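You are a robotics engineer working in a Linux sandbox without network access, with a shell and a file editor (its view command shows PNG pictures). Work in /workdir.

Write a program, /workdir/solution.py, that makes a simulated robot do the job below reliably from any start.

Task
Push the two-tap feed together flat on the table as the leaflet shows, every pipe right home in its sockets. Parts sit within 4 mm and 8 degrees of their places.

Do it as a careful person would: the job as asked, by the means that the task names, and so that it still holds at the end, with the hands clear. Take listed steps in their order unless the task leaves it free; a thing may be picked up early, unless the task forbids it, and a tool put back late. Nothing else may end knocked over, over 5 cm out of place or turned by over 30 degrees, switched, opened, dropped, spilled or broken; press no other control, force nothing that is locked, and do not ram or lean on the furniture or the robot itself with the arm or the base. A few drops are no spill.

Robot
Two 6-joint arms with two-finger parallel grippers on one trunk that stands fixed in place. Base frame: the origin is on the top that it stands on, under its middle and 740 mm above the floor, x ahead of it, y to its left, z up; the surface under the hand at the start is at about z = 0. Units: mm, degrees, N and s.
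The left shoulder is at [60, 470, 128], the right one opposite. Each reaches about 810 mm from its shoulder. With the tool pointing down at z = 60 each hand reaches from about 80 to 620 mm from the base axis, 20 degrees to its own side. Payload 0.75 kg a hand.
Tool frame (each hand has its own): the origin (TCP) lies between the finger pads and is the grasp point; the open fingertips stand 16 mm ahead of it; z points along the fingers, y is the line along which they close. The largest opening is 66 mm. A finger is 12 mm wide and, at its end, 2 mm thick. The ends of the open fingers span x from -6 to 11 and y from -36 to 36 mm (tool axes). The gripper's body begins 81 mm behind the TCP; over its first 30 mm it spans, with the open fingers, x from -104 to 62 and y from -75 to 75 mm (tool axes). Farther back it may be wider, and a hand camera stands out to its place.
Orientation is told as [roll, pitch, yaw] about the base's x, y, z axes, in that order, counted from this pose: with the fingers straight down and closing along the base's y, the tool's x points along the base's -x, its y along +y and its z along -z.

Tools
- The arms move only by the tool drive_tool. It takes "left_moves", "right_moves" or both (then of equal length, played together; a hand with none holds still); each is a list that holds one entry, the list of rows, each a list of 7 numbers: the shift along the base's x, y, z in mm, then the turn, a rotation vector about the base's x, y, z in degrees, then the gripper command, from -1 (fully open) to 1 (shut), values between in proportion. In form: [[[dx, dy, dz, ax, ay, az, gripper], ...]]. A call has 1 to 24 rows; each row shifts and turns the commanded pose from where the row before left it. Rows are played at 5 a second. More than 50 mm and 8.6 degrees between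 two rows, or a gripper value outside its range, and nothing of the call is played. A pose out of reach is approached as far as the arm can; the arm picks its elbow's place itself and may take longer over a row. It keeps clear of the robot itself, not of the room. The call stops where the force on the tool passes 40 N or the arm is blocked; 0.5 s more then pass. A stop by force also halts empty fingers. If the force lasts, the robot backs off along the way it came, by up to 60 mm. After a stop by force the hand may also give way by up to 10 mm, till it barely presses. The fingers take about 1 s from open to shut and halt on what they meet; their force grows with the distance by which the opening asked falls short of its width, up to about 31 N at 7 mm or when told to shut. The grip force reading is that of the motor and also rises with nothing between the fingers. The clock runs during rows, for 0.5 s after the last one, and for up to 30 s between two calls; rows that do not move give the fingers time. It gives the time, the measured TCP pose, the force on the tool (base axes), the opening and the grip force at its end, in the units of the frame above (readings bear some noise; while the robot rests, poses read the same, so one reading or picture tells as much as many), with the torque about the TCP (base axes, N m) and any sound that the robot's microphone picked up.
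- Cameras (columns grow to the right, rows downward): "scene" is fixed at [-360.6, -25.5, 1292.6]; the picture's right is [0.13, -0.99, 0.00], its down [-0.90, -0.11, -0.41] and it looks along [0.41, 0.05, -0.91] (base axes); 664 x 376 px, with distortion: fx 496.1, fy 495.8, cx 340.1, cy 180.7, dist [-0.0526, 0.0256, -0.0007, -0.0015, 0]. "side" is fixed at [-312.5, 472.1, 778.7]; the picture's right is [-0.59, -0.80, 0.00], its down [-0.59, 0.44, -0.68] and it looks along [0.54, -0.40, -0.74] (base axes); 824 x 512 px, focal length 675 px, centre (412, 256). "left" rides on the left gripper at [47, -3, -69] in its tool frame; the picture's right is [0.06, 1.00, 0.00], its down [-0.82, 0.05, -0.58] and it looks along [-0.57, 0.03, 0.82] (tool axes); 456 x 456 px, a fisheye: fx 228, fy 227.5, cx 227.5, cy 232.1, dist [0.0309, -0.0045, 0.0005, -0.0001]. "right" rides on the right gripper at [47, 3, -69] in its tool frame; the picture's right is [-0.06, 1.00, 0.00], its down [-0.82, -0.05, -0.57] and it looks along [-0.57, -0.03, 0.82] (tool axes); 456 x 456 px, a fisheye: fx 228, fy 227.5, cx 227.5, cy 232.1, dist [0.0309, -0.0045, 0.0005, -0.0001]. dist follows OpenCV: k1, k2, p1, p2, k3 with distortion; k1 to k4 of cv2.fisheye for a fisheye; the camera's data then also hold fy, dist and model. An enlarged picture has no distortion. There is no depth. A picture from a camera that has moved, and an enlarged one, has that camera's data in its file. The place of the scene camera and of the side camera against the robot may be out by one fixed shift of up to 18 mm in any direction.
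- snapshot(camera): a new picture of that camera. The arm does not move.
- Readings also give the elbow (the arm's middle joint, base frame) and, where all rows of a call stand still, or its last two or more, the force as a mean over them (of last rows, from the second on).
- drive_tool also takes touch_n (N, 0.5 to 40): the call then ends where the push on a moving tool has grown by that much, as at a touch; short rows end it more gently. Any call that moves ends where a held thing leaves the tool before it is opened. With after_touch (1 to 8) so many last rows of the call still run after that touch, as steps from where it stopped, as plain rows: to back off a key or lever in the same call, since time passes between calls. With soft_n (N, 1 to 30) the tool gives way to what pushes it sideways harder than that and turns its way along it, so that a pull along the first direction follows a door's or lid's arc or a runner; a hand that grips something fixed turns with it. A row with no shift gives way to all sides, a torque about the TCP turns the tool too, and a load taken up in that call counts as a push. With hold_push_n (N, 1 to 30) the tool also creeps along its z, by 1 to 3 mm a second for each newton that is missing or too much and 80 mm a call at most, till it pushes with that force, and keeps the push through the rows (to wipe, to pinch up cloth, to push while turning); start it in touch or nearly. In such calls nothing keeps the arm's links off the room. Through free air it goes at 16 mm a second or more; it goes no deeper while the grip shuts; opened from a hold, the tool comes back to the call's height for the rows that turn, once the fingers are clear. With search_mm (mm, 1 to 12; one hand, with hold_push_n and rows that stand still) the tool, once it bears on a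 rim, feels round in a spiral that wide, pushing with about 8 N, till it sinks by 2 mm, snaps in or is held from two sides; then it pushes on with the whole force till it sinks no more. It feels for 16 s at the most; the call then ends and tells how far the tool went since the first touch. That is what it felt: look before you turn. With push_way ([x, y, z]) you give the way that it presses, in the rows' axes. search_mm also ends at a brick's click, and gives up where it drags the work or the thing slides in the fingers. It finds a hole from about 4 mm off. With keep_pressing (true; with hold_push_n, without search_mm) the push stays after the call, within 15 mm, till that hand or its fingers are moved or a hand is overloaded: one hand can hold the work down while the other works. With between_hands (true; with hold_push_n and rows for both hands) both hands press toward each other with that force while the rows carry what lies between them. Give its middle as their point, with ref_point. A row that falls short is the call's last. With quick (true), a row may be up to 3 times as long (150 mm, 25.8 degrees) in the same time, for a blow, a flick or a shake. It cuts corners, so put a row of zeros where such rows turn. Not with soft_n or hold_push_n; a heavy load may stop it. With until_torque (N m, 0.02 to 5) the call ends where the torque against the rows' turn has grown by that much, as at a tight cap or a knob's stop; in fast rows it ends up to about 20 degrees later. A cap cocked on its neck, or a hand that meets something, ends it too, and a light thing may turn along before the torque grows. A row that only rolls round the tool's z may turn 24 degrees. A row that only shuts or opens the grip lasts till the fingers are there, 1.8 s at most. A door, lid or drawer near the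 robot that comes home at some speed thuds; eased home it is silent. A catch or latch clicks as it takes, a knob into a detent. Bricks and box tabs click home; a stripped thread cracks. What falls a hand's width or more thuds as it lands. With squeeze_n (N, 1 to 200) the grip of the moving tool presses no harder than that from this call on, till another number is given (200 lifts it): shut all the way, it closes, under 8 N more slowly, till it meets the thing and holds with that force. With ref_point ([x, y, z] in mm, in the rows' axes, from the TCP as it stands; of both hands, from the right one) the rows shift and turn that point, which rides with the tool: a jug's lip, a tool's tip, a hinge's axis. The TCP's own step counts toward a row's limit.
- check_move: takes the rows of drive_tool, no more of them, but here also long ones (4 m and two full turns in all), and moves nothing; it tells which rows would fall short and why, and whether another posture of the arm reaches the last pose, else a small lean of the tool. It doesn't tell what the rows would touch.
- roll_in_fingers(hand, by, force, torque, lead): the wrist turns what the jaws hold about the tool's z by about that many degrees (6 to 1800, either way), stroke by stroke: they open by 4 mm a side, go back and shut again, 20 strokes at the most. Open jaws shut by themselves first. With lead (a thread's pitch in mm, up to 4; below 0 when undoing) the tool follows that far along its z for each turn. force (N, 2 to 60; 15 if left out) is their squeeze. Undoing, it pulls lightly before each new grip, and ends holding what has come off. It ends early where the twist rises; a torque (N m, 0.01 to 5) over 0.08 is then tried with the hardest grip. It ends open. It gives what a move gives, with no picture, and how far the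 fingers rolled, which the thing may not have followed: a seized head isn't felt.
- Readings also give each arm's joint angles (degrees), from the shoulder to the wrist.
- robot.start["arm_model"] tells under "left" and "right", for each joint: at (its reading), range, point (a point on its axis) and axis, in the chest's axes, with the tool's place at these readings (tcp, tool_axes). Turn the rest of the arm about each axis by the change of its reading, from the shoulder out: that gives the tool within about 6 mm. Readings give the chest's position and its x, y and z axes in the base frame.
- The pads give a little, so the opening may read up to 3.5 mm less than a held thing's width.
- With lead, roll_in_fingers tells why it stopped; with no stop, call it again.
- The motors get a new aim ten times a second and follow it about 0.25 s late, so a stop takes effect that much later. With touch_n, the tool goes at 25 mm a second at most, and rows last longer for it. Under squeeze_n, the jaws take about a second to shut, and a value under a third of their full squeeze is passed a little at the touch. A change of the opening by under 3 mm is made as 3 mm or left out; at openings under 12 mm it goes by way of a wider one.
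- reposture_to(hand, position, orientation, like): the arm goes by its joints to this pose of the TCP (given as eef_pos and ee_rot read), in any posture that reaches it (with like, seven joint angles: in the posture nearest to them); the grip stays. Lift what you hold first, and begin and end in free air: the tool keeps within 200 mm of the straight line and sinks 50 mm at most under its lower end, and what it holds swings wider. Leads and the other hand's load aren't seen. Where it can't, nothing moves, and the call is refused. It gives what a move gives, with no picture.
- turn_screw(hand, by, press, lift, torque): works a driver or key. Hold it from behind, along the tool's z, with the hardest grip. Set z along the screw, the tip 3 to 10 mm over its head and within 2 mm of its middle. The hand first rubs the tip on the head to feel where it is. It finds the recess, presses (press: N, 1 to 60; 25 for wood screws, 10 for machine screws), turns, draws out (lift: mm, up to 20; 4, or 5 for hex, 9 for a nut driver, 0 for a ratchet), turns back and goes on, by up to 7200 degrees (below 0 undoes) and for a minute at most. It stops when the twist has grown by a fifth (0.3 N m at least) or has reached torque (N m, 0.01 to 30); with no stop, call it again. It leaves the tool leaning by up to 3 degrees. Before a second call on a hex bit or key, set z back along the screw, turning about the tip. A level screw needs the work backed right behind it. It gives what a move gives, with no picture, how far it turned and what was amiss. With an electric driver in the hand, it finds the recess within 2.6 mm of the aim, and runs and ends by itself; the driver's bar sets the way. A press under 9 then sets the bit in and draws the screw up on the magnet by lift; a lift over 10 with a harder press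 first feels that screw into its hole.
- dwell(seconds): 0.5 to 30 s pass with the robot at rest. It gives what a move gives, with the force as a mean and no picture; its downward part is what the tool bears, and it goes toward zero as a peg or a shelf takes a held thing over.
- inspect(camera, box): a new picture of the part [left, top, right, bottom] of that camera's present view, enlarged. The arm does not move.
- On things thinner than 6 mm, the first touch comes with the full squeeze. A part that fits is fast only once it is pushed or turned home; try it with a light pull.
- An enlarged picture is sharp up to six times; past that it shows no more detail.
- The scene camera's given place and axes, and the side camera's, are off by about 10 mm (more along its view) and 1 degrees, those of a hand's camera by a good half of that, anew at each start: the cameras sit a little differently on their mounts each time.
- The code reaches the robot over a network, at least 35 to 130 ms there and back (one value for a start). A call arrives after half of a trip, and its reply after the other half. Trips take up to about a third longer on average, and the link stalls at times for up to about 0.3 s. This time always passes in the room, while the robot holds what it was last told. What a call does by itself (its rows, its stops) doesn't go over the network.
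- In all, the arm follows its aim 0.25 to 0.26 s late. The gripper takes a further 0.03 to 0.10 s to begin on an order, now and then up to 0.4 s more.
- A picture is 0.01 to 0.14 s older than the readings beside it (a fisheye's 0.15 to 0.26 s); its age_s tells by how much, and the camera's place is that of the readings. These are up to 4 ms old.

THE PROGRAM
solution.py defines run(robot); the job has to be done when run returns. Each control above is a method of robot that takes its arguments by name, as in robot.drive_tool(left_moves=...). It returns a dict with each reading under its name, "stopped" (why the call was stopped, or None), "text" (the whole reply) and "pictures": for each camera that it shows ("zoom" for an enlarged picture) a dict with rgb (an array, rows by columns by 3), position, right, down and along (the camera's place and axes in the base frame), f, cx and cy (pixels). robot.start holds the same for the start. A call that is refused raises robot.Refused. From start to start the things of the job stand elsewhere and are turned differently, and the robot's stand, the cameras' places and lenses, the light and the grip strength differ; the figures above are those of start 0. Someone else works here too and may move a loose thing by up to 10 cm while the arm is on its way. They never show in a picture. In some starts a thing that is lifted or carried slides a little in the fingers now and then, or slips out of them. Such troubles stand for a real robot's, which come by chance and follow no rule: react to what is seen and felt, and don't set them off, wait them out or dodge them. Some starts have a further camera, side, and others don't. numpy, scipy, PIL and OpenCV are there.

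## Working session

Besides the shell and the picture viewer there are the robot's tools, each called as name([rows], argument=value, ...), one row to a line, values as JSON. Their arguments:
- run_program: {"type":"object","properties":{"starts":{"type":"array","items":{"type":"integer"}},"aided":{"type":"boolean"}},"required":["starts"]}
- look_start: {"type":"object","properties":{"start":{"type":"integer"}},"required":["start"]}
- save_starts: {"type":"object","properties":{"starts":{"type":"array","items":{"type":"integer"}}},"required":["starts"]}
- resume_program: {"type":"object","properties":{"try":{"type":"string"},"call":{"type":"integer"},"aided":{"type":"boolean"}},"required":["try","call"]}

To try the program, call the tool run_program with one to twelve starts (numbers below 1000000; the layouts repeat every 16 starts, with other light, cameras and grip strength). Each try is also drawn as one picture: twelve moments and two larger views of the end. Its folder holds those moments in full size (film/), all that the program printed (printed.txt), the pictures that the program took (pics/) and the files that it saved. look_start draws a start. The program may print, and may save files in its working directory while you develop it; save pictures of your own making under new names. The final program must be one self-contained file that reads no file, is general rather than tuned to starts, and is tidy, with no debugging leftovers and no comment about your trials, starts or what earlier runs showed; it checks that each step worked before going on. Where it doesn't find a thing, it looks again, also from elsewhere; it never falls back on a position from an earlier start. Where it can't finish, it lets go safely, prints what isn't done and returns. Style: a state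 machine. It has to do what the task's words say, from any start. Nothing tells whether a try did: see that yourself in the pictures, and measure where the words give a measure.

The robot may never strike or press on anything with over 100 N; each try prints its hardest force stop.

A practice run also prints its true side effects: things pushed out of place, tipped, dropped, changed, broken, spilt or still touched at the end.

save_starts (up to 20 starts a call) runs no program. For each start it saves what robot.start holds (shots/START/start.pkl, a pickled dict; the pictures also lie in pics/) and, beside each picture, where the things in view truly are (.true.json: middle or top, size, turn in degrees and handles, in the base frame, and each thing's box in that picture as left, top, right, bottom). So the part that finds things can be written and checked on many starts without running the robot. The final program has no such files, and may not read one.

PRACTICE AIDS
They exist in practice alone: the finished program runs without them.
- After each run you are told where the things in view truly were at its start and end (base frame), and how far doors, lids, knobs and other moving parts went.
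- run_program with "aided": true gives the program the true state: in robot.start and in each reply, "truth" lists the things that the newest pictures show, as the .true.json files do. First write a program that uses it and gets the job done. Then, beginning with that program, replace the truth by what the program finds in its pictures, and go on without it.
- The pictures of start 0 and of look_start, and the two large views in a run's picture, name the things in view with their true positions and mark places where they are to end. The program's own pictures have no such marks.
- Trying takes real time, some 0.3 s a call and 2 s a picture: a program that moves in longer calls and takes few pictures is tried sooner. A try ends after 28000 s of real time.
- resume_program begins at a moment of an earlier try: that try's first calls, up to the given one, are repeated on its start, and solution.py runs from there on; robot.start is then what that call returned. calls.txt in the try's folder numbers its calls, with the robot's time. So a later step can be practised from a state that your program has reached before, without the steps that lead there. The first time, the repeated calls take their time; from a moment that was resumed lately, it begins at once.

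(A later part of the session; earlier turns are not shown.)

```bash
cd /workdir; ls; wc -l parts/*.py src/*.py; cat parts/10_geometry.py parts/20_kinematics.py parts/30_shapes.py
```

```text
parts
pics
runs
shots
solution.py
src
start0
tmp
    82 parts/10_geometry.py
    54 parts/20_kinematics.py
   104 parts/30_shapes.py
   304 parts/40_pictures.py
    70 parts/50_arm.py
   291 parts/60_map.py
   231 parts/70_planning.py
   138 parts/80_rig.py
   346 parts/90_job.py
    54 src/dev.py
    20 src/dv.py
    10 src/ed.py
    85 src/harness.py
    17 src/judge.py
    44 src/kin.py
     5 src/load.py
    11 src/mont.py
    20 src/rec.py
    53 src/replay.py
    14 src/tr.py
   188 src/vis.py
  2141 total
import copy
import itertools

import cv2
import numpy as np
from scipy.ndimage import gaussian_filter1d

# ---------------------------------------------------------------- geometry (mm, degrees)

EX, EY, EZ = np.eye(3)
NO_BALLS = np.zeros((0, 4))


def rot(vector):
    return cv2.Rodrigues(np.radians(np.asarray(vector, float)))[0]


def rotvec(R):
    return np.degrees(cv2.Rodrigues(np.ascontiguousarray(R))[0].ravel())


def frame(position=(0, 0, 0), R=np.eye(3)):
    T = np.eye(4)
    T[:3, :3], T[:3, 3] = R, position
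    return T


def flat(x, y, z, yaw):
    return frame((x, y, z), rot(yaw * EZ))


def inverse(T):
    return frame(-T[:3, :3].T @ T[:3, 3], T[:3, :3].T)


def apply(T, points):
    return np.asarray(points, float) @ T[:3, :3].T + T[:3, 3]


def shifted(T, by):
    return frame(T[:3, 3] + by, T[:3, :3])


def stepped(T, step):
    """T after a shift and a turn about its own origin, both along the base's axes."""
    return frame(T[:3, 3] + step[:3], rot(step[3:]) @ T[:3, :3])


def difference(A, B):
    """The step that takes frame B to frame A."""
    return np.r_[A[:3, 3] - B[:3, 3], rotvec(A[:3, :3] @ B[:3, :3].T)]


def length(v):
    return np.sqrt(np.sum(np.square(v), axis=-1))


def unit(v):
    return v / np.maximum(length(v), 1e-9)[..., None]


def heading(v):
    return float(np.degrees(np.arctan2(v[1], v[0])))


def toward(angle):
    return rot(angle * EZ)[:, 0]


def wrap(angle, period=360):
    return (angle + period / 2) % period - period / 2


def gaps(balls, others):
    """Surface distances between two sets of balls, each row x, y, z, radius."""
    return length(balls[:, None, :3] - others[:, :3]) - balls[:, 3:] - others[:, 3]


def placed(T, balls):
    return np.c_[apply(T, balls[:, :3]), balls[:, 3]]


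# ---------------------------------------------------------------- kinematics and the robot's bulk

UPPER_ARM, FOREARM, HAND = np.array([59.55, 0, 300]), 300.0, 200.0
FLANGE_TO_TOOL = np.array([[0, 0, 1.0], [0, 1, 0], [-1, 0, 0]])
JOINT_RANGE = np.array([[-170, 170], [-95, 56], [12, 165], [-120, 120], [9, 120], [-169, 169]])
FULL_OPENING, PAD_X = 66.0, 3.5
FINGER_BALLS = np.array([[PAD_X, *ball] for ball in
                         [(1, 11, 5), (2, 3, 7), (3, -8, 10), (5, -22, 14), (8, -40, 19), (14, -60, 24)]])
PALM_BALLS = np.array([[x, y, -93, 17] for x in (-9, 9) for y in (-62, -40, -14, 14, 40, 62)]
                      + [[53, 0, -76, 13], [36, 0, -92, 13], [-45, 0, -115, 20], [-82, 0, -104, 30],
                         [0, 0, -130, 34], [0, 0, -165, 34], [0, 0, -200, 40]], float)


def shoulder(side):
    return np.array([60, 470 * side, 128.0])


def tool_axes(facing, lean):
    """The camera's side of the hand looks toward `facing`; the fingers point that way by `lean`."""
    return rot(facing * EZ) @ rot(-lean * EY) @ np.diag([1.0, -1, -1])


def forward(side, q):
    """The tool's frame and the elbow at the joint angles q."""
    waist = rot(-side * q[0] * EZ)
    elbow = shoulder(side) + waist @ rot(q[1] * EY) @ UPPER_ARM
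    forearm = waist @ rot((q[1] + q[2] - 90) * EY)
    flange = forearm @ rot(-side * q[3] * EX) @ rot(q[4] * EY) @ rot(-side * q[5] * EX)
    return frame(elbow + FOREARM * forearm[:, 0] + HAND * flange[:, 0], flange @ FLANGE_TO_TOOL), elbow


def joints_for(side, T):
    """Joint angles that put the tool at T, or as near to it as the arm stretches."""
    wrist = T[:3, 3] - HAND * T[:3, 2] - shoulder(side)
    out, span, upper = length(wrist[:2]), length(wrist), length(UPPER_ARM)
    cosine = np.clip((upper ** 2 + span ** 2 - FOREARM ** 2) / (2 * upper * span), -1, 1)
    rise = np.arctan2(wrist[2], out) + np.arccos(cosine)
    second = 90 - np.degrees(rise + np.arctan2(UPPER_ARM[0], UPPER_ARM[2]))
    pitch = -heading((out - upper * np.cos(rise), wrist[2] - upper * np.sin(rise)))
    M = (rot(heading(wrist) * EZ) @ rot(pitch * EY)).T @ T[:3, :3] @ FLANGE_TO_TOOL.T
    return np.array([-side * heading(wrist), second, pitch - second + 90,
                     -side * heading((-M[2, 0], M[1, 0])),
                     np.degrees(np.arccos(np.clip(M[0, 0], -1, 1))),
                     -side * heading((M[0, 2], M[0, 1]))])


def arm_balls(T, elbow, opening):
    """Balls that cover fingers, hand and forearm, in that order."""
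    finger = FINGER_BALLS + [0, opening / 2, 0, 0]
    hand = placed(T, np.vstack([finger, finger * [1, -1, 1, 1], PALM_BALLS]))
    forearm = np.linspace(hand[-1, :3], elbow, 7)[1:]
    return np.vstack([hand, np.c_[forearm, np.full(6, 45.0)]])


# ---------------------------------------------------------------- the parts and the leaflet's plan

PIPE_RADIUS, FITTING_RADIUS, BORE_RADIUS = 13.0, 16.0, 13.3
TABLE, GREY, BRASS, PAPER, HIDDEN = range(5)


class Shape:
    """A kind of part, made of level tubes. A port is the frame of an open end, x pointing out."""

    def __init__(self, name, radius):
        self.name, self.radius, self.is_pipe = name, radius, radius == PIPE_RADIUS
        self.ports, self.depths, self.tubes = [], [], np.zeros((0, 8))
        self.sides, self.rims = np.zeros((0, 8)), np.zeros((0, 14))
        self.balls = NO_BALLS

    def tube(self, start, end, colour=GREY, thinner=0.0, overlap=0.0):
        span, radius = length(end - start), self.radius - thinner
        axis, count = (end - start) / span, max(1, round(span / 2.5))
        along = np.linspace(start, end, 2 * count + 1)[1::2]
        self.tubes = np.vstack([self.tubes, [*(start - overlap * axis), *(end + overlap * axis), radius, colour]])
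        self.sides = np.vstack([self.sides, np.c_[along, np.tile([*axis, radius, colour], (count, 1))]])
        inside = np.linspace(start, end, 2 + int(span / 10))
        self.balls = np.vstack([self.balls, np.c_[inside, np.full(len(inside), radius)]])
        return self

    def rim(self, port, back, radius, slopes, colour=GREY, crease=False):
        """A round edge between two faces whose normals lean outward by `slopes`."""
        turn = np.radians(np.arange(5, 360, 10))[:, None]
        axis, out = port[:3, 0], np.cos(turn) * port[:3, 1] + np.sin(turn) * EZ
        normals = [np.cos(slope) * out + np.sin(slope) * axis for slope in np.radians(slopes)]
        rows = np.c_[port[:3, 3] - back * axis + radius * out, np.cross(axis, out), np.hstack(normals),
                     np.tile([colour, crease], (len(out), 1))]
        self.rims = np.vstack([self.rims, rows])
        return self

    def end(self, port, chamfer, colour=GREY, thinner=0.0):
        self.rim(port, chamfer, self.radius - thinner, (0, 45), colour)
        return self.rim(port, 0, self.radius - thinner - chamfer, (45, 90), colour)

    def opening(self, distance, angle, depth=0.0):
        port = flat(*distance * toward(angle), angle)
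        self.ports.append(port)
        self.depths.append(depth)
        if self.is_pipe:
            return self.end(port, 1.2)
        return self.end(port, 0.6).rim(port, 0, BORE_RADIUS, (90, 90), crease=True)

    def outline(self, eye):
        """Points, tangents, outward normals, colours and crease flags of the edges seen from `eye`."""
        axis, radius = self.sides[:, 3:6], self.sides[:, 6:7]
        sight = eye - self.sides[:, :3]
        sight -= axis * np.sum(sight * axis, 1, keepdims=True)
        cosine = np.minimum(radius / np.maximum(length(sight), 1e-6)[:, None], 1)
        across = np.sqrt(1 - cosine ** 2) * np.cross(axis, unit(sight))
        normals = np.vstack([cosine * unit(sight) + across, cosine * unit(sight) - across])
        sides = np.vstack([self.sides, self.sides])
        sight = unit(eye - self.rims[:, :3])
        first, second = np.sum(sight * self.rims[:, 6:9], 1), np.sum(sight * self.rims[:, 9:12], 1)
        rims = self.rims[np.where(self.rims[:, 13] > 0, first > 0.2, first * second < 0)]
        outward = unit(np.cross(rims[:, 3:6], eye - rims[:, :3]))
        outward *= np.sign(np.sum(outward * (rims[:, 6:9] + rims[:, 9:12]), 1, keepdims=True))
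        return (np.vstack([sides[:, :3] + sides[:, 6:7] * normals, rims[:, :3]]),
                np.vstack([sides[:, 3:6], rims[:, 3:6]]), np.vstack([normals, outward]),
                np.r_[sides[:, 7], rims[:, 12]], np.r_[np.zeros(len(sides)), rims[:, 13]] > 0)

    def hits(self, T, eye, rays, swell=0.0):
        """How far each ray from `eye` runs before it meets each tube of this shape placed at T."""
        start, end = self.tubes[:, :3], self.tubes[:, 3:6]
        axis, offset, rays = unit(end - start), apply(inverse(T), eye) - start, rays @ T[:3, :3]
        along, slope = np.sum(offset * axis, 1), rays @ axis.T + 1e-12
        a, b = np.maximum(1 - slope ** 2, 1e-9), rays @ offset.T - slope * along
        square = b * b - a * (length(offset) ** 2 - along ** 2 - (self.tubes[:, 6] + swell) ** 2)
        root = np.sqrt(np.maximum(square, 0))
        caps = (-swell - along) / slope, (length(end - start) + swell - along) / slope
        enter = np.maximum((-b - root) / a, np.minimum(*caps))
        leave = np.minimum((-b + root) / a, np.maximum(*caps))
        return np.where((square > 0) & (enter < leave) & (leave > 0), enter, np.inf)

    def hit(self, T, eye, rays, swell=0.0):
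        return self.hits(T, eye, rays, swell).min(1)


def pipe_shape(name, span):
    body = (span / 2 - 1.2) * EX
    return Shape(name, PIPE_RADIUS).tube(-body, body).opening(span / 2, 0).opening(span / 2, 180)


def elbow_shape(bend=16.5):
    shape = Shape("elbow", FITTING_RADIUS).tube(bend * EX, 46.4 * EX).tube(bend * EY, 46.4 * EY)
    arc = [bend * (EX + EY + toward(angle)) for angle in np.linspace(180, 270, 9)]
    for start, end in zip(arc, arc[1:]):
        shape.tube(start, end, overlap=1.6)
    return shape.opening(47, 0, 29).opening(47, 90, 29)


LONG_PIPE, SHORT_PIPE, ELBOW = pipe_shape("long pipe", 100), pipe_shape("short pipe", 70), elbow_shape()
TEE = (Shape("tee", FITTING_RADIUS).tube(-45.4 * EX, 45.4 * EX).tube(0 * EY, 46.4 * EY)
       .opening(46, 0, 28).opening(46, 180, 28).opening(47, 90, 29))
SOCKET = (Shape("socket", FITTING_RADIUS).tube(-23.4 * EX, 9 * EX).tube(9 * EX, 23 * EX, BRASS, 0.3)
          .opening(24, 180, 23.5).end(frame(24 * EX), 1.0, BRASS, 0.3)
          .rim(frame(9 * EX), 0, FITTING_RADIUS, (0, 0), crease=True))
KIT = {TEE: 1, LONG_PIPE: 2, ELBOW: 2, SHORT_PIPE: 3, SOCKET: 2}
```

```bash
cd /workdir; cat parts/40_pictures.py parts/50_arm.py
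```

```text
# ---------------------------------------------------------------- pictures

FINGER_CORNER = np.array([8.0, FULL_OPENING / 2 + 0.5, 16.0])
FINGER_FACES = np.array([[0, -1, -0.02, -0.3], [0, 1, 0.3, 7], [1, 0, 0.27, 12.4], [-1, 0, 0.22, 4],
                         [0, 0, 1, 16], [0, 0, -1, 85]])
MAST_BALLS = np.array([[0, 0, 4, 56], [0, 0, 30, 52], [0, 0, 70, 40]]
                      + [[0, 0, z, 30] for z in range(100, 600, 20)], float)
BASE_BALLS = np.array([[x, y * side, z, radius] for side in (1, -1) for x, y, z, radius in
                       [(60, 470, -60, 128), (60, 470, 40, 72), (60, 470, 120, 65)]], float)
PATCH = np.dstack(np.meshgrid(*[np.arange(-70, 71, 2.5)] * 2, [0.0]))


def camera_frame(shot):
    axes = np.column_stack([shot["right"], shot["down"], shot["along"]])
    return frame(shot["position"], rot(rotvec(axes)))


def meets_balls(eye, rays, balls):
    offset = balls[:, :3] - eye
    along = rays @ offset.T
    return np.any((along > 0) & (length(offset) ** 2 - along ** 2 < balls[:, 3] ** 2), 1)


def meets_solid(eye, rays, faces):
    """Which rays meet a convex solid; each face is an outward normal and a distance."""
    slope = rays @ faces[:, :3].T + 1e-12
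    reach = (faces[:, 3] - faces[:, :3] @ eye) / slope
    return np.where(slope < 0, reach, 0).max(1) < np.where(slope > 0, reach, np.inf).min(1)


def meets_fingers(eye, rays, T, opening):
    left, right = (meets_solid(apply(inverse(T), eye) * mirror - opening / 2 * EY, rays @ T[:3, :3] * mirror,
                               FINGER_FACES + [0, 0, 0, 1]) for mirror in ([1, 1, 1], [1, -1, 1]))
    return left | right


def summit(score, steps):
    """Where each row of `score` peaks, between the steps, and the nearest step's index."""
    index, row = np.clip(score.argmax(1), 1, len(steps) - 2), np.arange(len(score))
    a, b, c = score[row, index - 1], score[row, index], score[row, index + 1]
    between = np.clip(0.5 * (a - c) / np.minimum(a - 2 * b + c, -1e-9), -1, 1)
    return steps[index] + between * (steps[1] - steps[0]), index


class Picture:
    """A hand camera's fisheye picture. The parts are bluer than the table, their brass is yellower."""

    def __init__(self, shot, arm):
        self.arm, self.joints = arm, arm.joints
        self.rgb = shot["rgb"].astype(np.float32)
        self.distortion = shot["dist"]
        self.focal, self.centre = np.array([shot["f"], shot["fy"]]), np.array([shot["cx"], shot["cy"]])
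        smooth = cv2.GaussianBlur(self.rgb, (0, 0), 1.0)
        self.hue = np.log(smooth[..., :2].mean(2) + 6) - np.log(smooth[..., 2] + 6)
        self.light = smooth.mean(2)
        self.pixels = np.dstack(np.meshgrid(*map(np.arange, self.light.shape[::-1]))).astype(float)
        radius = length(self.pixels - self.centre)
        lit = cv2.erode((self.light > 20).astype(np.uint8), np.ones((3, 3))) > 0
        self.inside = (radius < np.percentile(radius[lit], 99.8) - 5).astype(np.uint8)
        self.labels = None
        self.update_pose()

    def update_pose(self):
        self.T = self.arm.tool_at(self.joints) @ self.arm.mount
        self.eye = self.T[:3, 3]

    def stretch(self, angle):
        return np.polyval([*self.distortion[::-1], 1], angle ** 2)

    def project(self, points):
        local = (points - self.eye) @ self.T[:3, :3]
        angle = np.minimum(np.arctan2(length(local[..., :2]), local[..., 2]), 1.6)[..., None]
        return unit(local[..., :2]) * angle * self.stretch(angle) * self.focal + self.centre

    def rays(self, pixels):
        plane = (np.asarray(pixels, float) - self.centre) / self.focal
        angle = seen = length(plane)[..., None]
        for _ in range(4):
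            angle = seen / self.stretch(angle)
        return np.concatenate([unit(plane) * np.sin(angle), np.cos(angle)], -1) @ self.T[:3, :3].T

    def on_plane(self, pixels, z):
        rays = self.rays(pixels)
        return self.eye + rays * (self.eye[2] - z) / np.maximum(-rays[..., 2:], 0.05)

    @staticmethod
    def sample(image, pixels, mode=cv2.INTER_LINEAR, outside=0):
        if not pixels.size:
            return np.zeros(pixels.shape[:-1], image.dtype)
        grid = np.clip(pixels, -1e4, 1e4).astype(np.float32).reshape(len(pixels), -1, 2)
        values = cv2.remap(image, grid, None, mode, borderMode=cv2.BORDER_CONSTANT, borderValue=outside)
        return values.reshape(pixels.shape[:-1] + image.shape[2:])

    def label_at(self, pixels):
        return self.sample(self.labels, pixels, cv2.INTER_NEAREST, HIDDEN)

    def classify(self, hidden):
        """Labels each pixel; `hidden` tells which rays end on something known that is not a part."""
        rays = self.rays(self.pixels[1::3, 1::3])
        masked = hidden(self.eye, rays.reshape(-1, 3)).reshape(rays.shape[:2]) | (rays[..., 2] > -0.3)
        masked = cv2.resize(masked.astype(np.uint8), self.light.shape[::-1], interpolation=cv2.INTER_NEAREST)
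        shown = (masked == 0) & (self.inside > 0)
        bright = shown & (self.light > 0.6 * np.percentile(self.light[self.inside > 0], 80))
        bright = bright if bright.any() else self.inside > 0
        blue = np.percentile(self.hue[bright], 60) - self.hue
        peak = np.minimum(cv2.dilate(blue, np.ones((7, 7))), 0.4)
        base = np.clip(cv2.erode(blue, np.ones((9, 9))), 0, 0.1)
        self.shade = self.light / np.median(self.light[bright])
        self.labels = np.select([~shown, (peak > 0.16) & (blue > 0.38 * peak + 0.62 * base),
                                 (blue < -0.25) & (self.shade > 0.3), self.shade < 0.35, blue > 0.09],
                                [HIDDEN, GREY, BRASS, HIDDEN, PAPER], TABLE).astype(np.uint8)

    def edges(self, shape, T, others=(), hidden=None):
        """The visible edge points of a shape at T, with their places and directions in the picture."""
        points, tangents, normals, colours, creases = shape.outline(apply(inverse(T), self.eye))
        points, tangents, normals = apply(T, points), tangents @ T[:3, :3].T, normals @ T[:3, :3].T
        pixels, rays = self.project(points), unit(points + 0.9 * normals - self.eye)
        met = np.min([other.hit(at, self.eye, rays) for other, at in [(shape, T), *others]], 0)
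        keep = met > length(points - self.eye) + np.where(creases, -5, 1.5)
        keep &= self.sample(self.inside, pixels, cv2.INTER_NEAREST) > 0
        if hidden:
            keep &= ~hidden(self.eye, rays)
        along = unit(self.project(points + 0.1 * tangents) - pixels)
        across = along[:, ::-1] * [-1, 1]
        scale = 10 * np.sum(across * (self.project(points + 0.1 * normals) - pixels), 1)
        fields = dict(point=points, normal=normals, colour=colours, free=np.isinf(met) & ~creases, pixel=pixels,
                      along=along, across=across * np.sign(scale)[:, None], scale=np.abs(scale) + 1e-3)
        return {name: values[keep] for name, values in fields.items()}

    def offsets(self, edges, reach, sharp):
        """How far outside the predicted edges the real ones lie (mm), and how clear each is (0 to 1)."""
        spread = np.maximum(reach * edges["scale"], 2.0)[:, None]
        span = min(1.5 * spread.max(), 70) + 5
        steps, row = np.arange(-span, span + 0.1, 0.5 if sharp else 1.0), np.arange(len(spread))
        lines = edges["pixel"][:, None] + steps[:, None] * edges["across"][:, None]
        strips = lines[:, :, None] + np.array([-1.5, 0, 1.5])[:, None] * edges["along"][:, None, None]
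        inside = gaussian_filter1d(self.sample(self.inside, lines, cv2.INTER_NEAREST) * 1.0, 3, axis=1) > 0.97
        window = np.exp(-0.5 * (steps / spread) ** 2) * (np.abs(steps) < 1.5 * spread) * inside
        if sharp:
            colour = self.sample(self.rgb, strips, cv2.INTER_CUBIC).mean(2)
            slope = 2 * length(gaussian_filter1d(colour, 1.6, axis=1, order=1)
                               - gaussian_filter1d(colour, 5, axis=1, order=1))
            _, index = summit(slope * window, steps)
            between, _ = summit(np.take_along_axis(slope, index[:, None] + [-1, 0, 1], 1), np.array([-0.5, 0, 0.5]))
            clear = np.clip((slope[row, index] - 2) / 6, 0, 1) * inside[row, index]
            return (steps[index] + between) / edges["scale"], clear
        slope = gaussian_filter1d(self.sample(self.hue, strips).mean(2), 1.5, axis=1, order=1)
        slope *= np.where(edges["colour"] == BRASS, -1, 1)[:, None]
        slope *= np.clip(self.sample(self.light, lines) / 25 - 1, 0, 1)
        found, index = summit(slope * window, steps)
        clear = np.clip((slope[row, index] - 0.008) / 0.02, 0, 1) * edges["free"] * inside[row, index]
        return found / edges["scale"] + 0.4, clear

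    def probes(self, edges, by):
        """Pixels `by` mm outside the free edges (inside, if negative)."""
        return (edges["pixel"] + by * edges["scale"][:, None] * edges["across"])[edges["free"]]

    def support(self, edges):
        """How many edge points can be judged, and the shares with the part inside and none outside."""
        inner, outer = (self.label_at(self.probes(edges, by)) for by in (-4, 4))
        shown = inner != HIDDEN
        if shown.sum() < 20:
            return 0, 1.0, 1.0
        return shown.sum(), np.isin(inner[shown], (GREY, BRASS)).mean(), (outer != GREY).mean()

    def likeness(self, shape, poses, others):
        """For poses along a straight part's axis: on how many spots of that line the labels are as they should be."""
        spots = apply(poses[len(poses) // 2], [(x, y, 0) for x in range(-90, 91) for y in (-9, -5, 0, 5, 9)])
        labels, rays = self.label_at(self.project(spots)), unit(spots - self.eye)
        rest = np.full(len(rays), np.inf)
        for other, T in others:
            rest = np.minimum(rest, other.hit(T, self.eye, rays))
        usable = (labels != HIDDEN) & (labels != PAPER)
        scores = []
        for T in poses:
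            hits = shape.hits(T, self.eye, rays)
            expected = np.where(hits.min(1) < rest, shape.tubes[hits.argmin(1), 7], labels)
            expected[np.isinf(hits.min(1)) & np.isinf(rest)] = TABLE
            scores.append(np.sum((expected == labels) & usable) / 5)
        return np.array(scores)

    def match(self, blob):
        """The overlap, shape and pose of the part whose silhouette is most like a blob of pixels."""
        cells = (self.on_plane(self.pixels[blob], 15).mean(0) + PATCH).reshape(-1, 3)
        rays, pixels = unit(cells - self.eye), self.project(cells)
        filled = self.sample(blob.astype(np.uint8), pixels, cv2.INTER_NEAREST) > 0
        brass = filled & (self.label_at(pixels) == BRASS)
        if filled.sum() < 100:
            return 0, None, None
        centre = cells[filled].mean(0)

        def attempt(shape, yaw):
            T = flat(*centre[:2], shape.radius, yaw)
            T = shifted(T, -T[:3, :3] @ shape.balls[:, :3].mean(0))
            T = shifted(T, centre - cells[np.isfinite(shape.hit(T, self.eye, rays))].mean(0))
            covered = np.isfinite(shape.hit(T, self.eye, rays, swell=0.5))
            return (covered & filled).sum() / (covered | filled).sum(), shape, T

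        def best(shape, yaws):
            return max((attempt(shape, yaw) for yaw in yaws), key=lambda entry: entry[0])

        if brass.sum() > 0.1 * filled.sum():
            rough = [attempt(SOCKET, heading(cells[brass].mean(0) - centre))]
        else:
            along = heading(np.linalg.svd(cells[filled] - centre, full_matrices=False)[2][0])
            rough = [attempt(LONG_PIPE, along), attempt(SHORT_PIPE, along),
                     best(TEE, along + np.arange(0, 360, 30)), best(ELBOW, along + np.arange(15, 360, 30))]
        _, shape, T = max(rough, key=lambda entry: entry[0])
        return best(shape, heading(T[:3, 0]) + np.arange(-18, 19, 3))

    def strangers(self, known):
        """Overlaps, shapes and poses of whole parts in view that the `known` ones don't account for."""
        rest = np.isin(self.labels, (GREY, BRASS))
        rays, unexplained = self.rays(self.pixels[rest]), np.ones(rest.sum(), bool)
        for shape, T in known:
            near = unexplained & meets_balls(self.eye, rays, np.array([[*T[:3, 3], 65]]))
            unexplained[near] = np.isinf(shape.hit(T, self.eye, rays[near], swell=2))
        rest[rest] = unexplained
        for operation, size in ((cv2.MORPH_CLOSE, 5), (cv2.MORPH_OPEN, 3)):
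            rest = cv2.morphologyEx(rest.astype(np.uint8), operation, np.ones((size, size)))
        count, blobs, sizes, spots = cv2.connectedComponentsWithStats(rest)
        found = []
        for index in range(1, count):
            distance = length(self.on_plane(spots[index], 15) - self.eye)
            area = sizes[index, 4] * (distance / self.focal[0]) ** 2
            if distance > 1.9 * self.eye[2] or not 600 < area < 9000:
                continue
            blob = (blobs == index).astype(np.uint8)
            ring = cv2.dilate(blob, np.ones((13, 13))) > cv2.dilate(blob, np.ones((7, 7)))
            glare = np.median(self.light[blob > 0]) > 1.05 * np.median(self.light[ring])
            if (self.labels[ring] == TABLE).mean() > 0.4 and (self.labels[ring] == HIDDEN).mean() < 0.06 and not glare:
                found.append(self.match(blob > 0))
        return sorted((match for match in found if match[0] > 0.8), key=lambda match: -match[0])


def find_mount(arm, shots):
    """The camera's true place on the hand, from the corners of the open fingertips, or None."""
    pictures = [Picture(shot, arm) for shot in shots]
    light = np.max([shot["rgb"].mean(2) / np.percentile(shot["rgb"].mean(2), 80) for shot in shots], 0)
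    picture, rays = pictures[-1], []
    for side in (-1, 1):
        expected = picture.project(apply(arm.tool, FINGER_CORNER * [1, side, 1]))
        pixels = expected + np.dstack(np.meshgrid(*[np.arange(-45, 45, 0.25)] * 2))
        patch = picture.sample(light.astype(np.float32), pixels, cv2.INTER_CUBIC)
        dark = pixels[patch < (np.percentile(patch, 5) + np.percentile(patch, 70)) / 2]
        rays.append(picture.rays(dark[np.argmin(dark @ [0.5 * side, 1])]) @ arm.tool[:3, :3])
    normal = unit(np.cross(*rays))
    turn = rot(np.degrees(np.cross(unit(EY - normal[1] * normal), EY)))
    rays = np.array(rays) @ turn.T
    ranges = np.linalg.lstsq(np.c_[-rays[0], rays[1]], 2 * FINGER_CORNER[1] * EY, rcond=None)[0]
    mount = frame(FINGER_CORNER * [1, 0, 1] - ranges @ rays / 2, turn @ arm.mount[:3, :3])
    change = difference(mount, arm.given_mount)
    return mount if length(change[:3]) < 22 and length(change[3:]) < 2.5 else None


class Leaflet:
    """The standing leaflet: a tent whose frame lies in the middle of its front foot, x pointing back."""

    WIDTH, DEPTH, HEIGHT, LEAN = 420.0, 195.0, 268.0, np.radians(20)

    def __init__(self, T):
        self.T = T
        cosine, sine = np.cos(self.LEAN), np.sin(self.LEAN)
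        self.faces = np.array([[-cosine, 0, sine, 0], [cosine, 0, sine, cosine * self.DEPTH], [0, 0, 1, self.HEIGHT],
                               [0, 1, 0, self.WIDTH / 2], [0, -1, 0, self.WIDTH / 2]])

    def gap(self, balls):
        beyond = apply(inverse(self.T), balls[:, :3]) @ self.faces[:, :3].T - self.faces[:, 3]
        pair = np.c_[beyond[:, :3].max(1), beyond[:, 3:].max(1)]
        return (length(np.maximum(pair, 0)) + np.minimum(pair.max(1), 0) - balls[:, 3]).min()

    def meets(self, eye, rays):
        return meets_solid(apply(inverse(self.T), eye), rays @ self.T[:3, :3], np.vstack([self.faces, [0, 0, -1, 0]]))

    @classmethod
    def find(cls, pictures, cell=4.0):
        """Looks for a straight foot with printed paper behind it and bare table in front and beside it."""
        grid = np.dstack(np.meshgrid(np.arange(-500, 700, cell), np.arange(-600, 600, cell), [0.0]))
        votes = np.zeros(grid.shape[:2], np.float32)
        for picture in pictures:
            picture.update_pose()
            shade = picture.shade * picture.rgb.mean(2) / np.maximum(picture.light, 1)
            blank = cv2.morphologyEx(shade, cv2.MORPH_CLOSE, np.ones((7, 7)))
            table = picture.labels == TABLE
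            ink = (shade < 0.6 * blank) & (blank > 0.7) & (cv2.blur(table * 1.0, (9, 9)) < 0.1) & (picture.inside > 0)
            printed = (cv2.blur(ink * 1.0, (45, 45)) > 0.012) & np.isin(picture.labels, (PAPER, GREY))
            votes += picture.sample((1.0 * printed - table).astype(np.float32), picture.project(grid))
        votes = np.clip(votes, -1, 1)
        offsets = cell * np.dstack(np.meshgrid(*[np.arange(-64, 65)] * 2, [0.0]))

        def best(yaw):
            back, aside = np.moveaxis(np.abs(offsets @ rot(yaw * EZ) - 30 * EX)[..., :2], 2, 0)
            inner = np.clip((30 - back) / cell + 0.5, 0, 1) * np.clip((cls.WIDTH / 2 - aside) / cell + 0.5, 0, 1)
            outer = (offsets @ toward(yaw) > -25) & (offsets @ toward(yaw) < 60) & (aside < cls.WIDTH / 2 + 25)
            kernel = (2 * inner - outer).astype(np.float32)
            score = cv2.filter2D(votes, -1, kernel, borderType=cv2.BORDER_CONSTANT) / np.abs(kernel).sum()
            score[(grid - 150 * EX) @ toward(yaw) < 0] = -1
            return score.max(), yaw, grid.reshape(-1, 3)[score.argmax()]

        yaw = max(map(best, range(0, 360, 6)), key=lambda entry: entry[0])[1]
        score, yaw, foot = max(map(best, range(yaw - 5, yaw + 6)), key=lambda entry: entry[0])
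        return cls(flat(*foot, yaw)) if score > 0.5 else None


# ---------------------------------------------------------------- an arm

DEAD_BAND = np.array([0.11, 0.62, 0.34, 0.15, 0.13, 0.15])


class Arm:
    """One arm. Its true pose is the read one, corrected by `errors`: six joint offsets, a shift and a tilt."""

    def __init__(self, name, index, start):
        self.name, self.side, self.slots = name, 1 - 2 * index, slice(12 * index, 12 * index + 12)
        self.errors, self.held, self.grip = np.zeros(12), None, -1.0
        self.read(start)
        self.given_mount = inverse(forward(self.side, self.joints)[0]) @ camera_frame(start["pictures"][name])
        self.mount, self.calibrated, self.last_seen = self.given_mount, False, self.tool
        self.command, self.sag = self.joints, np.zeros(6)

    def read(self, reply):
        roll, pitch, yaw = reply[self.name + "_ee_rot"]
        axes = rot(yaw * EZ) @ rot(pitch * EY) @ rot(roll * EX) @ np.diag([-1.0, 1, -1])
        self.joints = joints_for(self.side, frame(reply[self.name + "_eef_pos"], axes))
        self.opening = reply[self.name + "_grip_width"]

    def read_picture(self, shot):
        self.joints = joints_for(self.side, camera_frame(shot) @ inverse(self.given_mount))

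    def tool_at(self, joints, errors=None):
        errors = self.errors if errors is None else errors
        T = forward(self.side, joints + errors[:6])[0]
        return frame(T[:3, 3] + errors[6:9], T[:3, :3] @ rot(errors[9:]))

    @property
    def tool(self):
        return self.tool_at(self.joints)

    def joints_to(self, T):
        """The readings at which the tool truly stands at T."""
        bare = frame(T[:3, 3] - self.errors[6:9], T[:3, :3] @ rot(-self.errors[9:]))
        return joints_for(self.side, bare) - self.errors[:6]

    def balls(self, joints=None, opening=None):
        joints = self.joints if joints is None else joints
        return arm_balls(self.tool_at(joints), forward(self.side, joints)[1], opening or self.opening)

    def open_to(self, opening):
        self.grip = 1 - 2 * opening / FULL_OPENING

    def still(self):
        return [0.0] * 6 + [self.grip]

    def rows_to(self, command):
        step = difference(*(forward(self.side, q)[0] for q in (command, self.command)))
        count, self.command = int(max(length(step[:3]) / 48, length(step[3:]) / 8.3)) + 1, command
        return [(step / count).tolist() + [self.grip]] * count

    def rows(self, path, pace):
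        """Rows that lead the readings along a path of joint angles, ahead of them by the joints' friction."""
        rows, here = [], self.joints
        for target in path:
            change = difference(*(forward(self.side, q)[0] for q in (target, here)))
            count = int(max(length(change[:3]) / pace, length(change[3:]) / 7, np.abs(target - here).max() / 7)) + 1
            way = np.sign(target - here) * (np.abs(target - here) > 0.05)
            for here in np.linspace(here, np.where(way, target, here), count + 1)[1:]:
                rows += self.rows_to(here - self.sag + DEAD_BAND * way)
            rows.append(self.still())
        return rows + [self.still()] * 2 + self.rows_to(here - self.sag)

    def note_sag(self):
        self.sag = self.joints - self.command
```

```bash
cd /workdir; cat parts/60_map.py
```

```text
# ---------------------------------------------------------------- what is known of the table

SEARCH = ((8, False), (5, False), (2.5, False), (1.2, True), (0.7, True))
WIDE_SEARCH = ((18, False), (14, False), (10, False), *SEARCH)


def twist_about(point):
    """Turns a shift and a turn about `point` into the same motion about the base's origin."""
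    return np.block([[np.eye(3), np.radians(np.cross(np.eye(3), point))], [np.zeros((3, 3)), np.eye(3)]])


def levers(points, directions):
    """How far points move along their directions for each unit of a motion about the base's origin."""
    return np.c_[directions, np.radians(np.cross(points, directions))]


class Part:
    """One part. `local` is its pose on the table, or in the hand of the arm that holds it; None if unknown."""

    def __init__(self, shape, index):
        self.shape, self.slots = shape, slice(24 + 6 * index, 30 + 6 * index)
        self.local, self.arm, self.fitted = None, None, False
        self.seen, self.agreement, self.last_place = 0, 0.0, None

    @property
    def T(self):
        return self.arm.tool @ self.local if self.arm else self.local

    @property
    def balls(self):
        return placed(self.T, self.shape.balls)

    @property
    def loose(self):
        return self.local is not None and not self.arm and not self.fitted


class Joint:
    """A port of a part that goes into, or over, a port of a part that is already in the feed."""

    def __init__(self, part, port, parent, parent_port):
        self.part, self.port, self.parent, self.parent_port = part, port, parent, parent_port

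    @property
    def home(self):
        return self.part.shape.depths[self.port] + self.parent.shape.depths[self.parent_port]

    def frames(self):
        return self.part.T @ self.part.shape.ports[self.port], self.parent.T @ self.parent.shape.ports[self.parent_port]

    def state(self):
        """Depth, then the part's sideways offset and its turn against the parent's port (base axes)."""
        own, other = self.frames()
        axis, offset = (own if self.parent.shape.is_pipe else other)[:3, 0], own[:3, 3] - other[:3, 3]
        return (offset @ unit(own[:3, 0] - other[:3, 0]), offset - (offset @ axis) * axis,
                np.degrees(np.cross(own[:3, 0], other[:3, 0])))


class Map:
    """The parts' poses and the arms' errors, estimated together from the hand cameras' pictures."""

    def __init__(self, arms):
        self.arms, self.joints, self.leaflet = arms, [], None
        shapes = [shape for shape, count in KIT.items() for _ in range(count)]
        self.parts = [Part(shape, index) for index, shape in enumerate(shapes)]
        arm_spread = [1.2, 0.5, 0.5, 2.5, 2, 2.5, 5, 2.5, 1.5, 0.6, 0.6, 0.4]
        self.covariance = np.diag(np.square(arm_spread * 2 + [1.0] * 6 * len(shapes)))
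        self.jumps, self.stir = np.zeros(len(self.covariance)), 0.0

    @property
    def known(self):
        return [part for part in self.parts if part.local is not None]

    @property
    def lost(self):
        return [part for part in self.parts if part.local is None]

    def blur(self, item, spread):
        self.covariance[item.slots, item.slots] += np.diag(np.square(spread))

    def reset(self, part, local, spread):
        part.local = local
        self.covariance[part.slots], self.covariance[:, part.slots] = 0, 0
        self.blur(part, spread)

    def lay(self, part, T, spread=15.0):
        """Notes that a part lies flat on the table at about T."""
        part.arm, height = None, FITTING_RADIUS if part.fitted else part.shape.radius
        self.stir += 1.5 * part.fitted
        self.reset(part, flat(*T[:2, 3], height, heading(T[:3, 0])), [spread, spread, 0.1, 0.1, 0.1, spread])

    def attach(self, part, arm):
        """Notes that the fingers have shut on a part, which centres it between them."""
        local = inverse(arm.tool) @ part.T
        legs = [local @ port for port in part.shape.ports]
        leg = min(legs, key=lambda port: abs(port[1, 3]) + 20 * abs(port[1, 0]) + 0.1 * length(port[:3, 3]))
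        axis = leg[:3, 0]
        contact = leg[:3, 3] + axis * (([PAD_X, 0, 7] - leg[:3, 3]) @ axis)
        turn = rot(np.degrees(np.cross(axis, unit(axis * [1, 0, 1]))))
        local = frame(contact * [1, 0, 1], turn) @ frame(-contact) @ local
        part.arm, arm.held = arm, part
        self.stir += 1.0 * part.fitted
        self.reset(part, local, [1.0, 1.0, 1.0, 1.0, 1.0, 1.0])

    def lose(self, part):
        if part.arm:
            part.last_place, part.arm.held = part.T[:3, 3], None
        part.local = part.arm = None

    def hidden(self, eye, rays):
        """Which rays meet the robot itself or the leaflet."""
        met = self.leaflet.meets(eye, rays) if self.leaflet else np.zeros(len(rays), bool)
        for arm in self.arms:
            met |= meets_fingers(eye, rays, arm.tool, arm.opening)
            if length(apply(arm.tool, arm.mount[:3, 3]) - eye) > 20:
                met |= meets_balls(eye, rays, arm.balls()[2 * len(FINGER_BALLS) - 1:])
        return met | meets_balls(eye, rays, MAST_BALLS[:12]) | meets_balls(eye, rays, BASE_BALLS[[1, 2, 4, 5]])

    @staticmethod
    def neighbours(part, poses):
        return [(other.shape, T) for other, T in poses.items()
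                if other is not part and length(T[:3, 3] - poses[part][:3, 3]) < 150]

    def edges(self, picture, part, poses):
        return picture.edges(part.shape, poses[part], self.neighbours(part, poses), self.hidden)

    def in_view(self, picture, poses):
        margin = 60 * picture.focal[0] / picture.eye[2]
        return [part for part, T in poses.items() if length(T[:3, 3] - picture.eye) < 2.5 * picture.eye[2] + 60
                and np.all(np.abs(picture.project(T[:3, 3]) - np.array(picture.light.shape[::-1]) / 2)
                           < np.array(picture.light.shape[::-1]) / 2 + margin)]

    def observe(self, pictures, search):
        """Brings the map up to date with new pictures."""
        self.let_time_pass()
        newcomers = []
        for picture in pictures:
            picture.classify(self.hidden)
            newcomers += self.reconcile(picture)
        self.adjust(pictures, search)
        if self.find_slides(pictures):
            self.adjust(pictures, search)
        for part in self.known:
            part.last_place = part.T[:3, 3]
        for picture in pictures:
            poses = {part: part.T for part in self.known}
            for part in self.in_view(picture, poses):
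                near = length(part.T[:3, 3] - picture.eye) < 1.7 * picture.eye[2]
                if part.loose and near and (picture.support(self.edges(picture, part, poses))[1] < 0.55
                                            or part in newcomers and part.agreement < 0.55):
                    self.lose(part)

    def find_slides(self, pictures):
        """Edges say little of how far a straight part has slid in the fingers or out of its joint; labels do."""
        poses, shifts, found = {part: part.T for part in self.known}, np.arange(-30, 31, 2), False
        for part, T in poses.items():
            if (part.shape.is_pipe or part.shape is SOCKET) and not part.loose \
                    and not any(joint.parent is part for joint in self.joints):
                slid = [T @ frame(shift * EX) for shift in shifts]
                scores = np.zeros(len(shifts)) + sum(
                    picture.likeness(part.shape, slid, self.neighbours(part, poses)) for picture in pictures
                    if length(T[:3, 3] - picture.eye) < 1.5 * picture.eye[2] + 20)
                scores -= 0.4 * np.abs(shifts)
                if scores.max() > scores[shifts == 0] + 2.5:
                    part.local, found = part.local @ frame(shifts[scores.argmax()] * EX), True
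                    self.blur(part, [3, 3, 1, 1, 1, 1])
        return found

    def let_time_pass(self):
        stir, self.stir = self.stir, 0.4
        for arm in self.arms:
            moved = difference(arm.tool, arm.last_seen)
            if arm.held and arm.held.fitted:
                stir += length(arm.held.T[:3, 3] - arm.held.last_place)
            travel = min(length(moved[:3]) + 2 * length(moved[3:]), 100) + (15 if arm.held else 0)
            self.blur(arm, [0] * 6 + [0.1 + 0.008 * travel] * 3 + [0.02 + 0.002 * travel] * 3)
            arm.last_seen = arm.tool
        for part in self.known:
            self.blur(part, [0.2, 0.2, 0, 0, 0, 0.2] if part.loose else
                      [0.5, 0.1, 0.3, 0.1, 0.4, 0.1] if part.arm else [stir] * 3 + [0.3 + 0.3 * stir] * 3)

    def reconcile(self, picture):
        """Finds loose parts that are not where the map has them; returns those that it has entered anew."""
        poses = {part: part.T for part in self.known}
        sure = [part for part in self.known if not part.loose]
        for part in self.in_view(picture, poses):
            count, inside, outside = picture.support(self.edges(picture, part, poses))
            if part.loose and count and min(inside, outside) > 0.9:
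                sure.append(part)
        newcomers = []
        for _, shape, T in picture.strangers([(part.shape, poses[part]) for part in sure]):
            rivals = [part for part in self.parts if part.shape is shape and part not in sure]
            distances = [45 if part.local is None else length(part.T[:3, 3] - T[:3, 3]) for part in rivals]
            if min(distances, default=np.inf) > 150:
                continue
            part = rivals[int(np.argmin(distances))]
            sure.append(part)
            for other in self.known:
                if other not in sure and gaps(other.balls, placed(T, shape.balls)).min() < -18:
                    self.lose(other)
            if part.local is not None:
                if shape.is_pipe and T[:3, 0] @ part.T[:3, 0] < 0:
                    T = T @ flat(0, 0, 0, 180)
                jump = difference(T, part.T)
                J = levers(np.tile(T[:3, 3], (2, 1)), np.eye(3)[:2]) @ (self.motion(part) - self.motion(picture.arm))
                if abs(jump[5]) < 15 and length(jump[:3]) < 4 + 3 * np.sqrt(np.trace(J @ self.covariance @ J.T)):
                    part.local = T
                    self.jumps[part.slots] += jump
                    continue
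            self.lay(part, T)
            newcomers.append(part)
        return newcomers

    def motion(self, item):
        """How an arm's hand or a part moves, about the base's origin, with each of the unknowns."""
        J = np.zeros((6, len(self.covariance)))
        if isinstance(item, Arm):
            tool = item.tool
            steps = [difference(item.tool_at(item.joints, item.errors + step), tool) for step in 0.1 * np.eye(12)]
            J[:, item.slots] = twist_about(tool[:3, 3]) @ np.transpose(steps) / 0.1
        elif item.arm:
            J += self.motion(item.arm)
            J[:, item.slots] = twist_about(item.T[:3, 3]) @ np.kron(np.eye(2), item.arm.tool[:3, :3])
        else:
            J[:, item.slots] = twist_about(item.T[:3, 3])
        return J

    def ties(self, motions):
        """Weighted equations for what is known without looking: joints are coaxial, the feed lies flat."""
        equations = [np.zeros((0, len(self.covariance) + 1))]
        for joint in self.joints:
            depth, offset, turn = joint.state()
            own, other = joint.frames()
            port = own if joint.part.shape.is_pipe else other
            axes = own[:3, :3].T
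            rows = np.vstack([levers(np.tile(port[:3, 3], (3, 1)), axes), np.c_[np.zeros((2, 3)), axes[1:]]])
            wanted = np.r_[joint.home - depth, -axes[1:] @ offset, -axes[1:] @ turn]
            equations.append(np.c_[rows @ (motions[joint.part] - motions[joint.parent]), wanted]
                             / np.array([[0.8 if depth > joint.home else 8], [0.5], [0.5], [1.2], [1.2]]))
        lifted = any(arm.held and arm.held.fitted for arm in self.arms)
        for part in self.known:
            if part.fitted and not lifted:
                ends = apply(part.T, [port[:3, 3] for port in part.shape.ports] + [np.zeros(3)])
                rows = levers(ends, np.tile(EZ, (len(ends), 1))) @ motions[part]
                equations.append(np.c_[rows, FITTING_RADIUS - ends[:, 2]] / (2.0 if part.shape.is_pipe else 0.4))
            if part.fitted and len(part.shape.ports) < 3 and part.shape is not ELBOW and not part.arm:
                equations.append(np.r_[np.r_[np.zeros(3), part.T[:3, 0]] @ motions[part], 0][None])
        return np.vstack(equations)

    def adjust(self, pictures, search):
        """Moves parts and hands till the parts' outlines lie on the edges in the pictures."""
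        size, prior = len(self.covariance), np.linalg.inv(self.covariance)
        away, self.jumps = self.jumps, np.zeros(size)
        for reach, sharp in [(0, False)] * bool(self.joints) + list(search):
            motions = {item: self.motion(item) for item in self.arms + self.known}
            poses, blocks = {part: part.T for part in self.known}, []
            for picture in pictures if reach else ():
                picture.update_pose()
                for part in self.in_view(picture, poses):
                    edges = self.edges(picture, part, poses)
                    if len(edges["point"]) >= 8:
                        J = levers(edges["point"], edges["normal"]) @ (motions[part] - motions[picture.arm])
                        blocks.append((part, J, edges["scale"], *picture.offsets(edges, reach, sharp)))
            ties = self.ties(motions)
            base, pull = prior + ties[:, :-1].T @ ties[:, :-1], ties[:, :-1].T @ ties[:, -1] - prior @ away
            step, biases = np.zeros(size), [0.0] * len(blocks)
            for lenience in (4, 2, 1, 1):
                H, g, fits = base.copy(), pull.copy(), []
                for index, (part, J, scale, offsets, clear) in enumerate(blocks):
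                    noise = np.hypot(0.5 / scale, 0.1) if sharp else np.hypot(1 / scale, 0.5)
                    miss = (offsets - J @ step - biases[index]) / np.maximum(0.7 * noise, reach * (0.15 if sharp else 0.3))
                    weights = clear / (1 + (miss / lenience) ** 2) ** 2 / (2 * noise) ** 2
                    shared = weights / (weights.sum() + (0.4 * noise.mean()) ** -2)
                    biases[index] = shared @ (offsets - J @ step)
                    weighted = (J - shared @ J).T * weights
                    H, g = H + weighted @ J, g + weighted @ offsets
                    fits.append((part, (np.abs(miss) < 2) & (clear > 0.3)))
                step = np.linalg.solve(H, g)
            away += step
            for arm in self.arms:
                arm.errors = arm.errors + step[arm.slots]
            for part in self.known:
                part.local = stepped(part.local, step[part.slots])
        self.covariance = np.linalg.inv(H)
        for picture in pictures:
            picture.update_pose()
        for part in self.parts:
            good = np.concatenate([[]] + [good for other, good in fits if other is part])
            part.seen, part.agreement = good.sum(), good.sum() / max(len(good), 1)
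```

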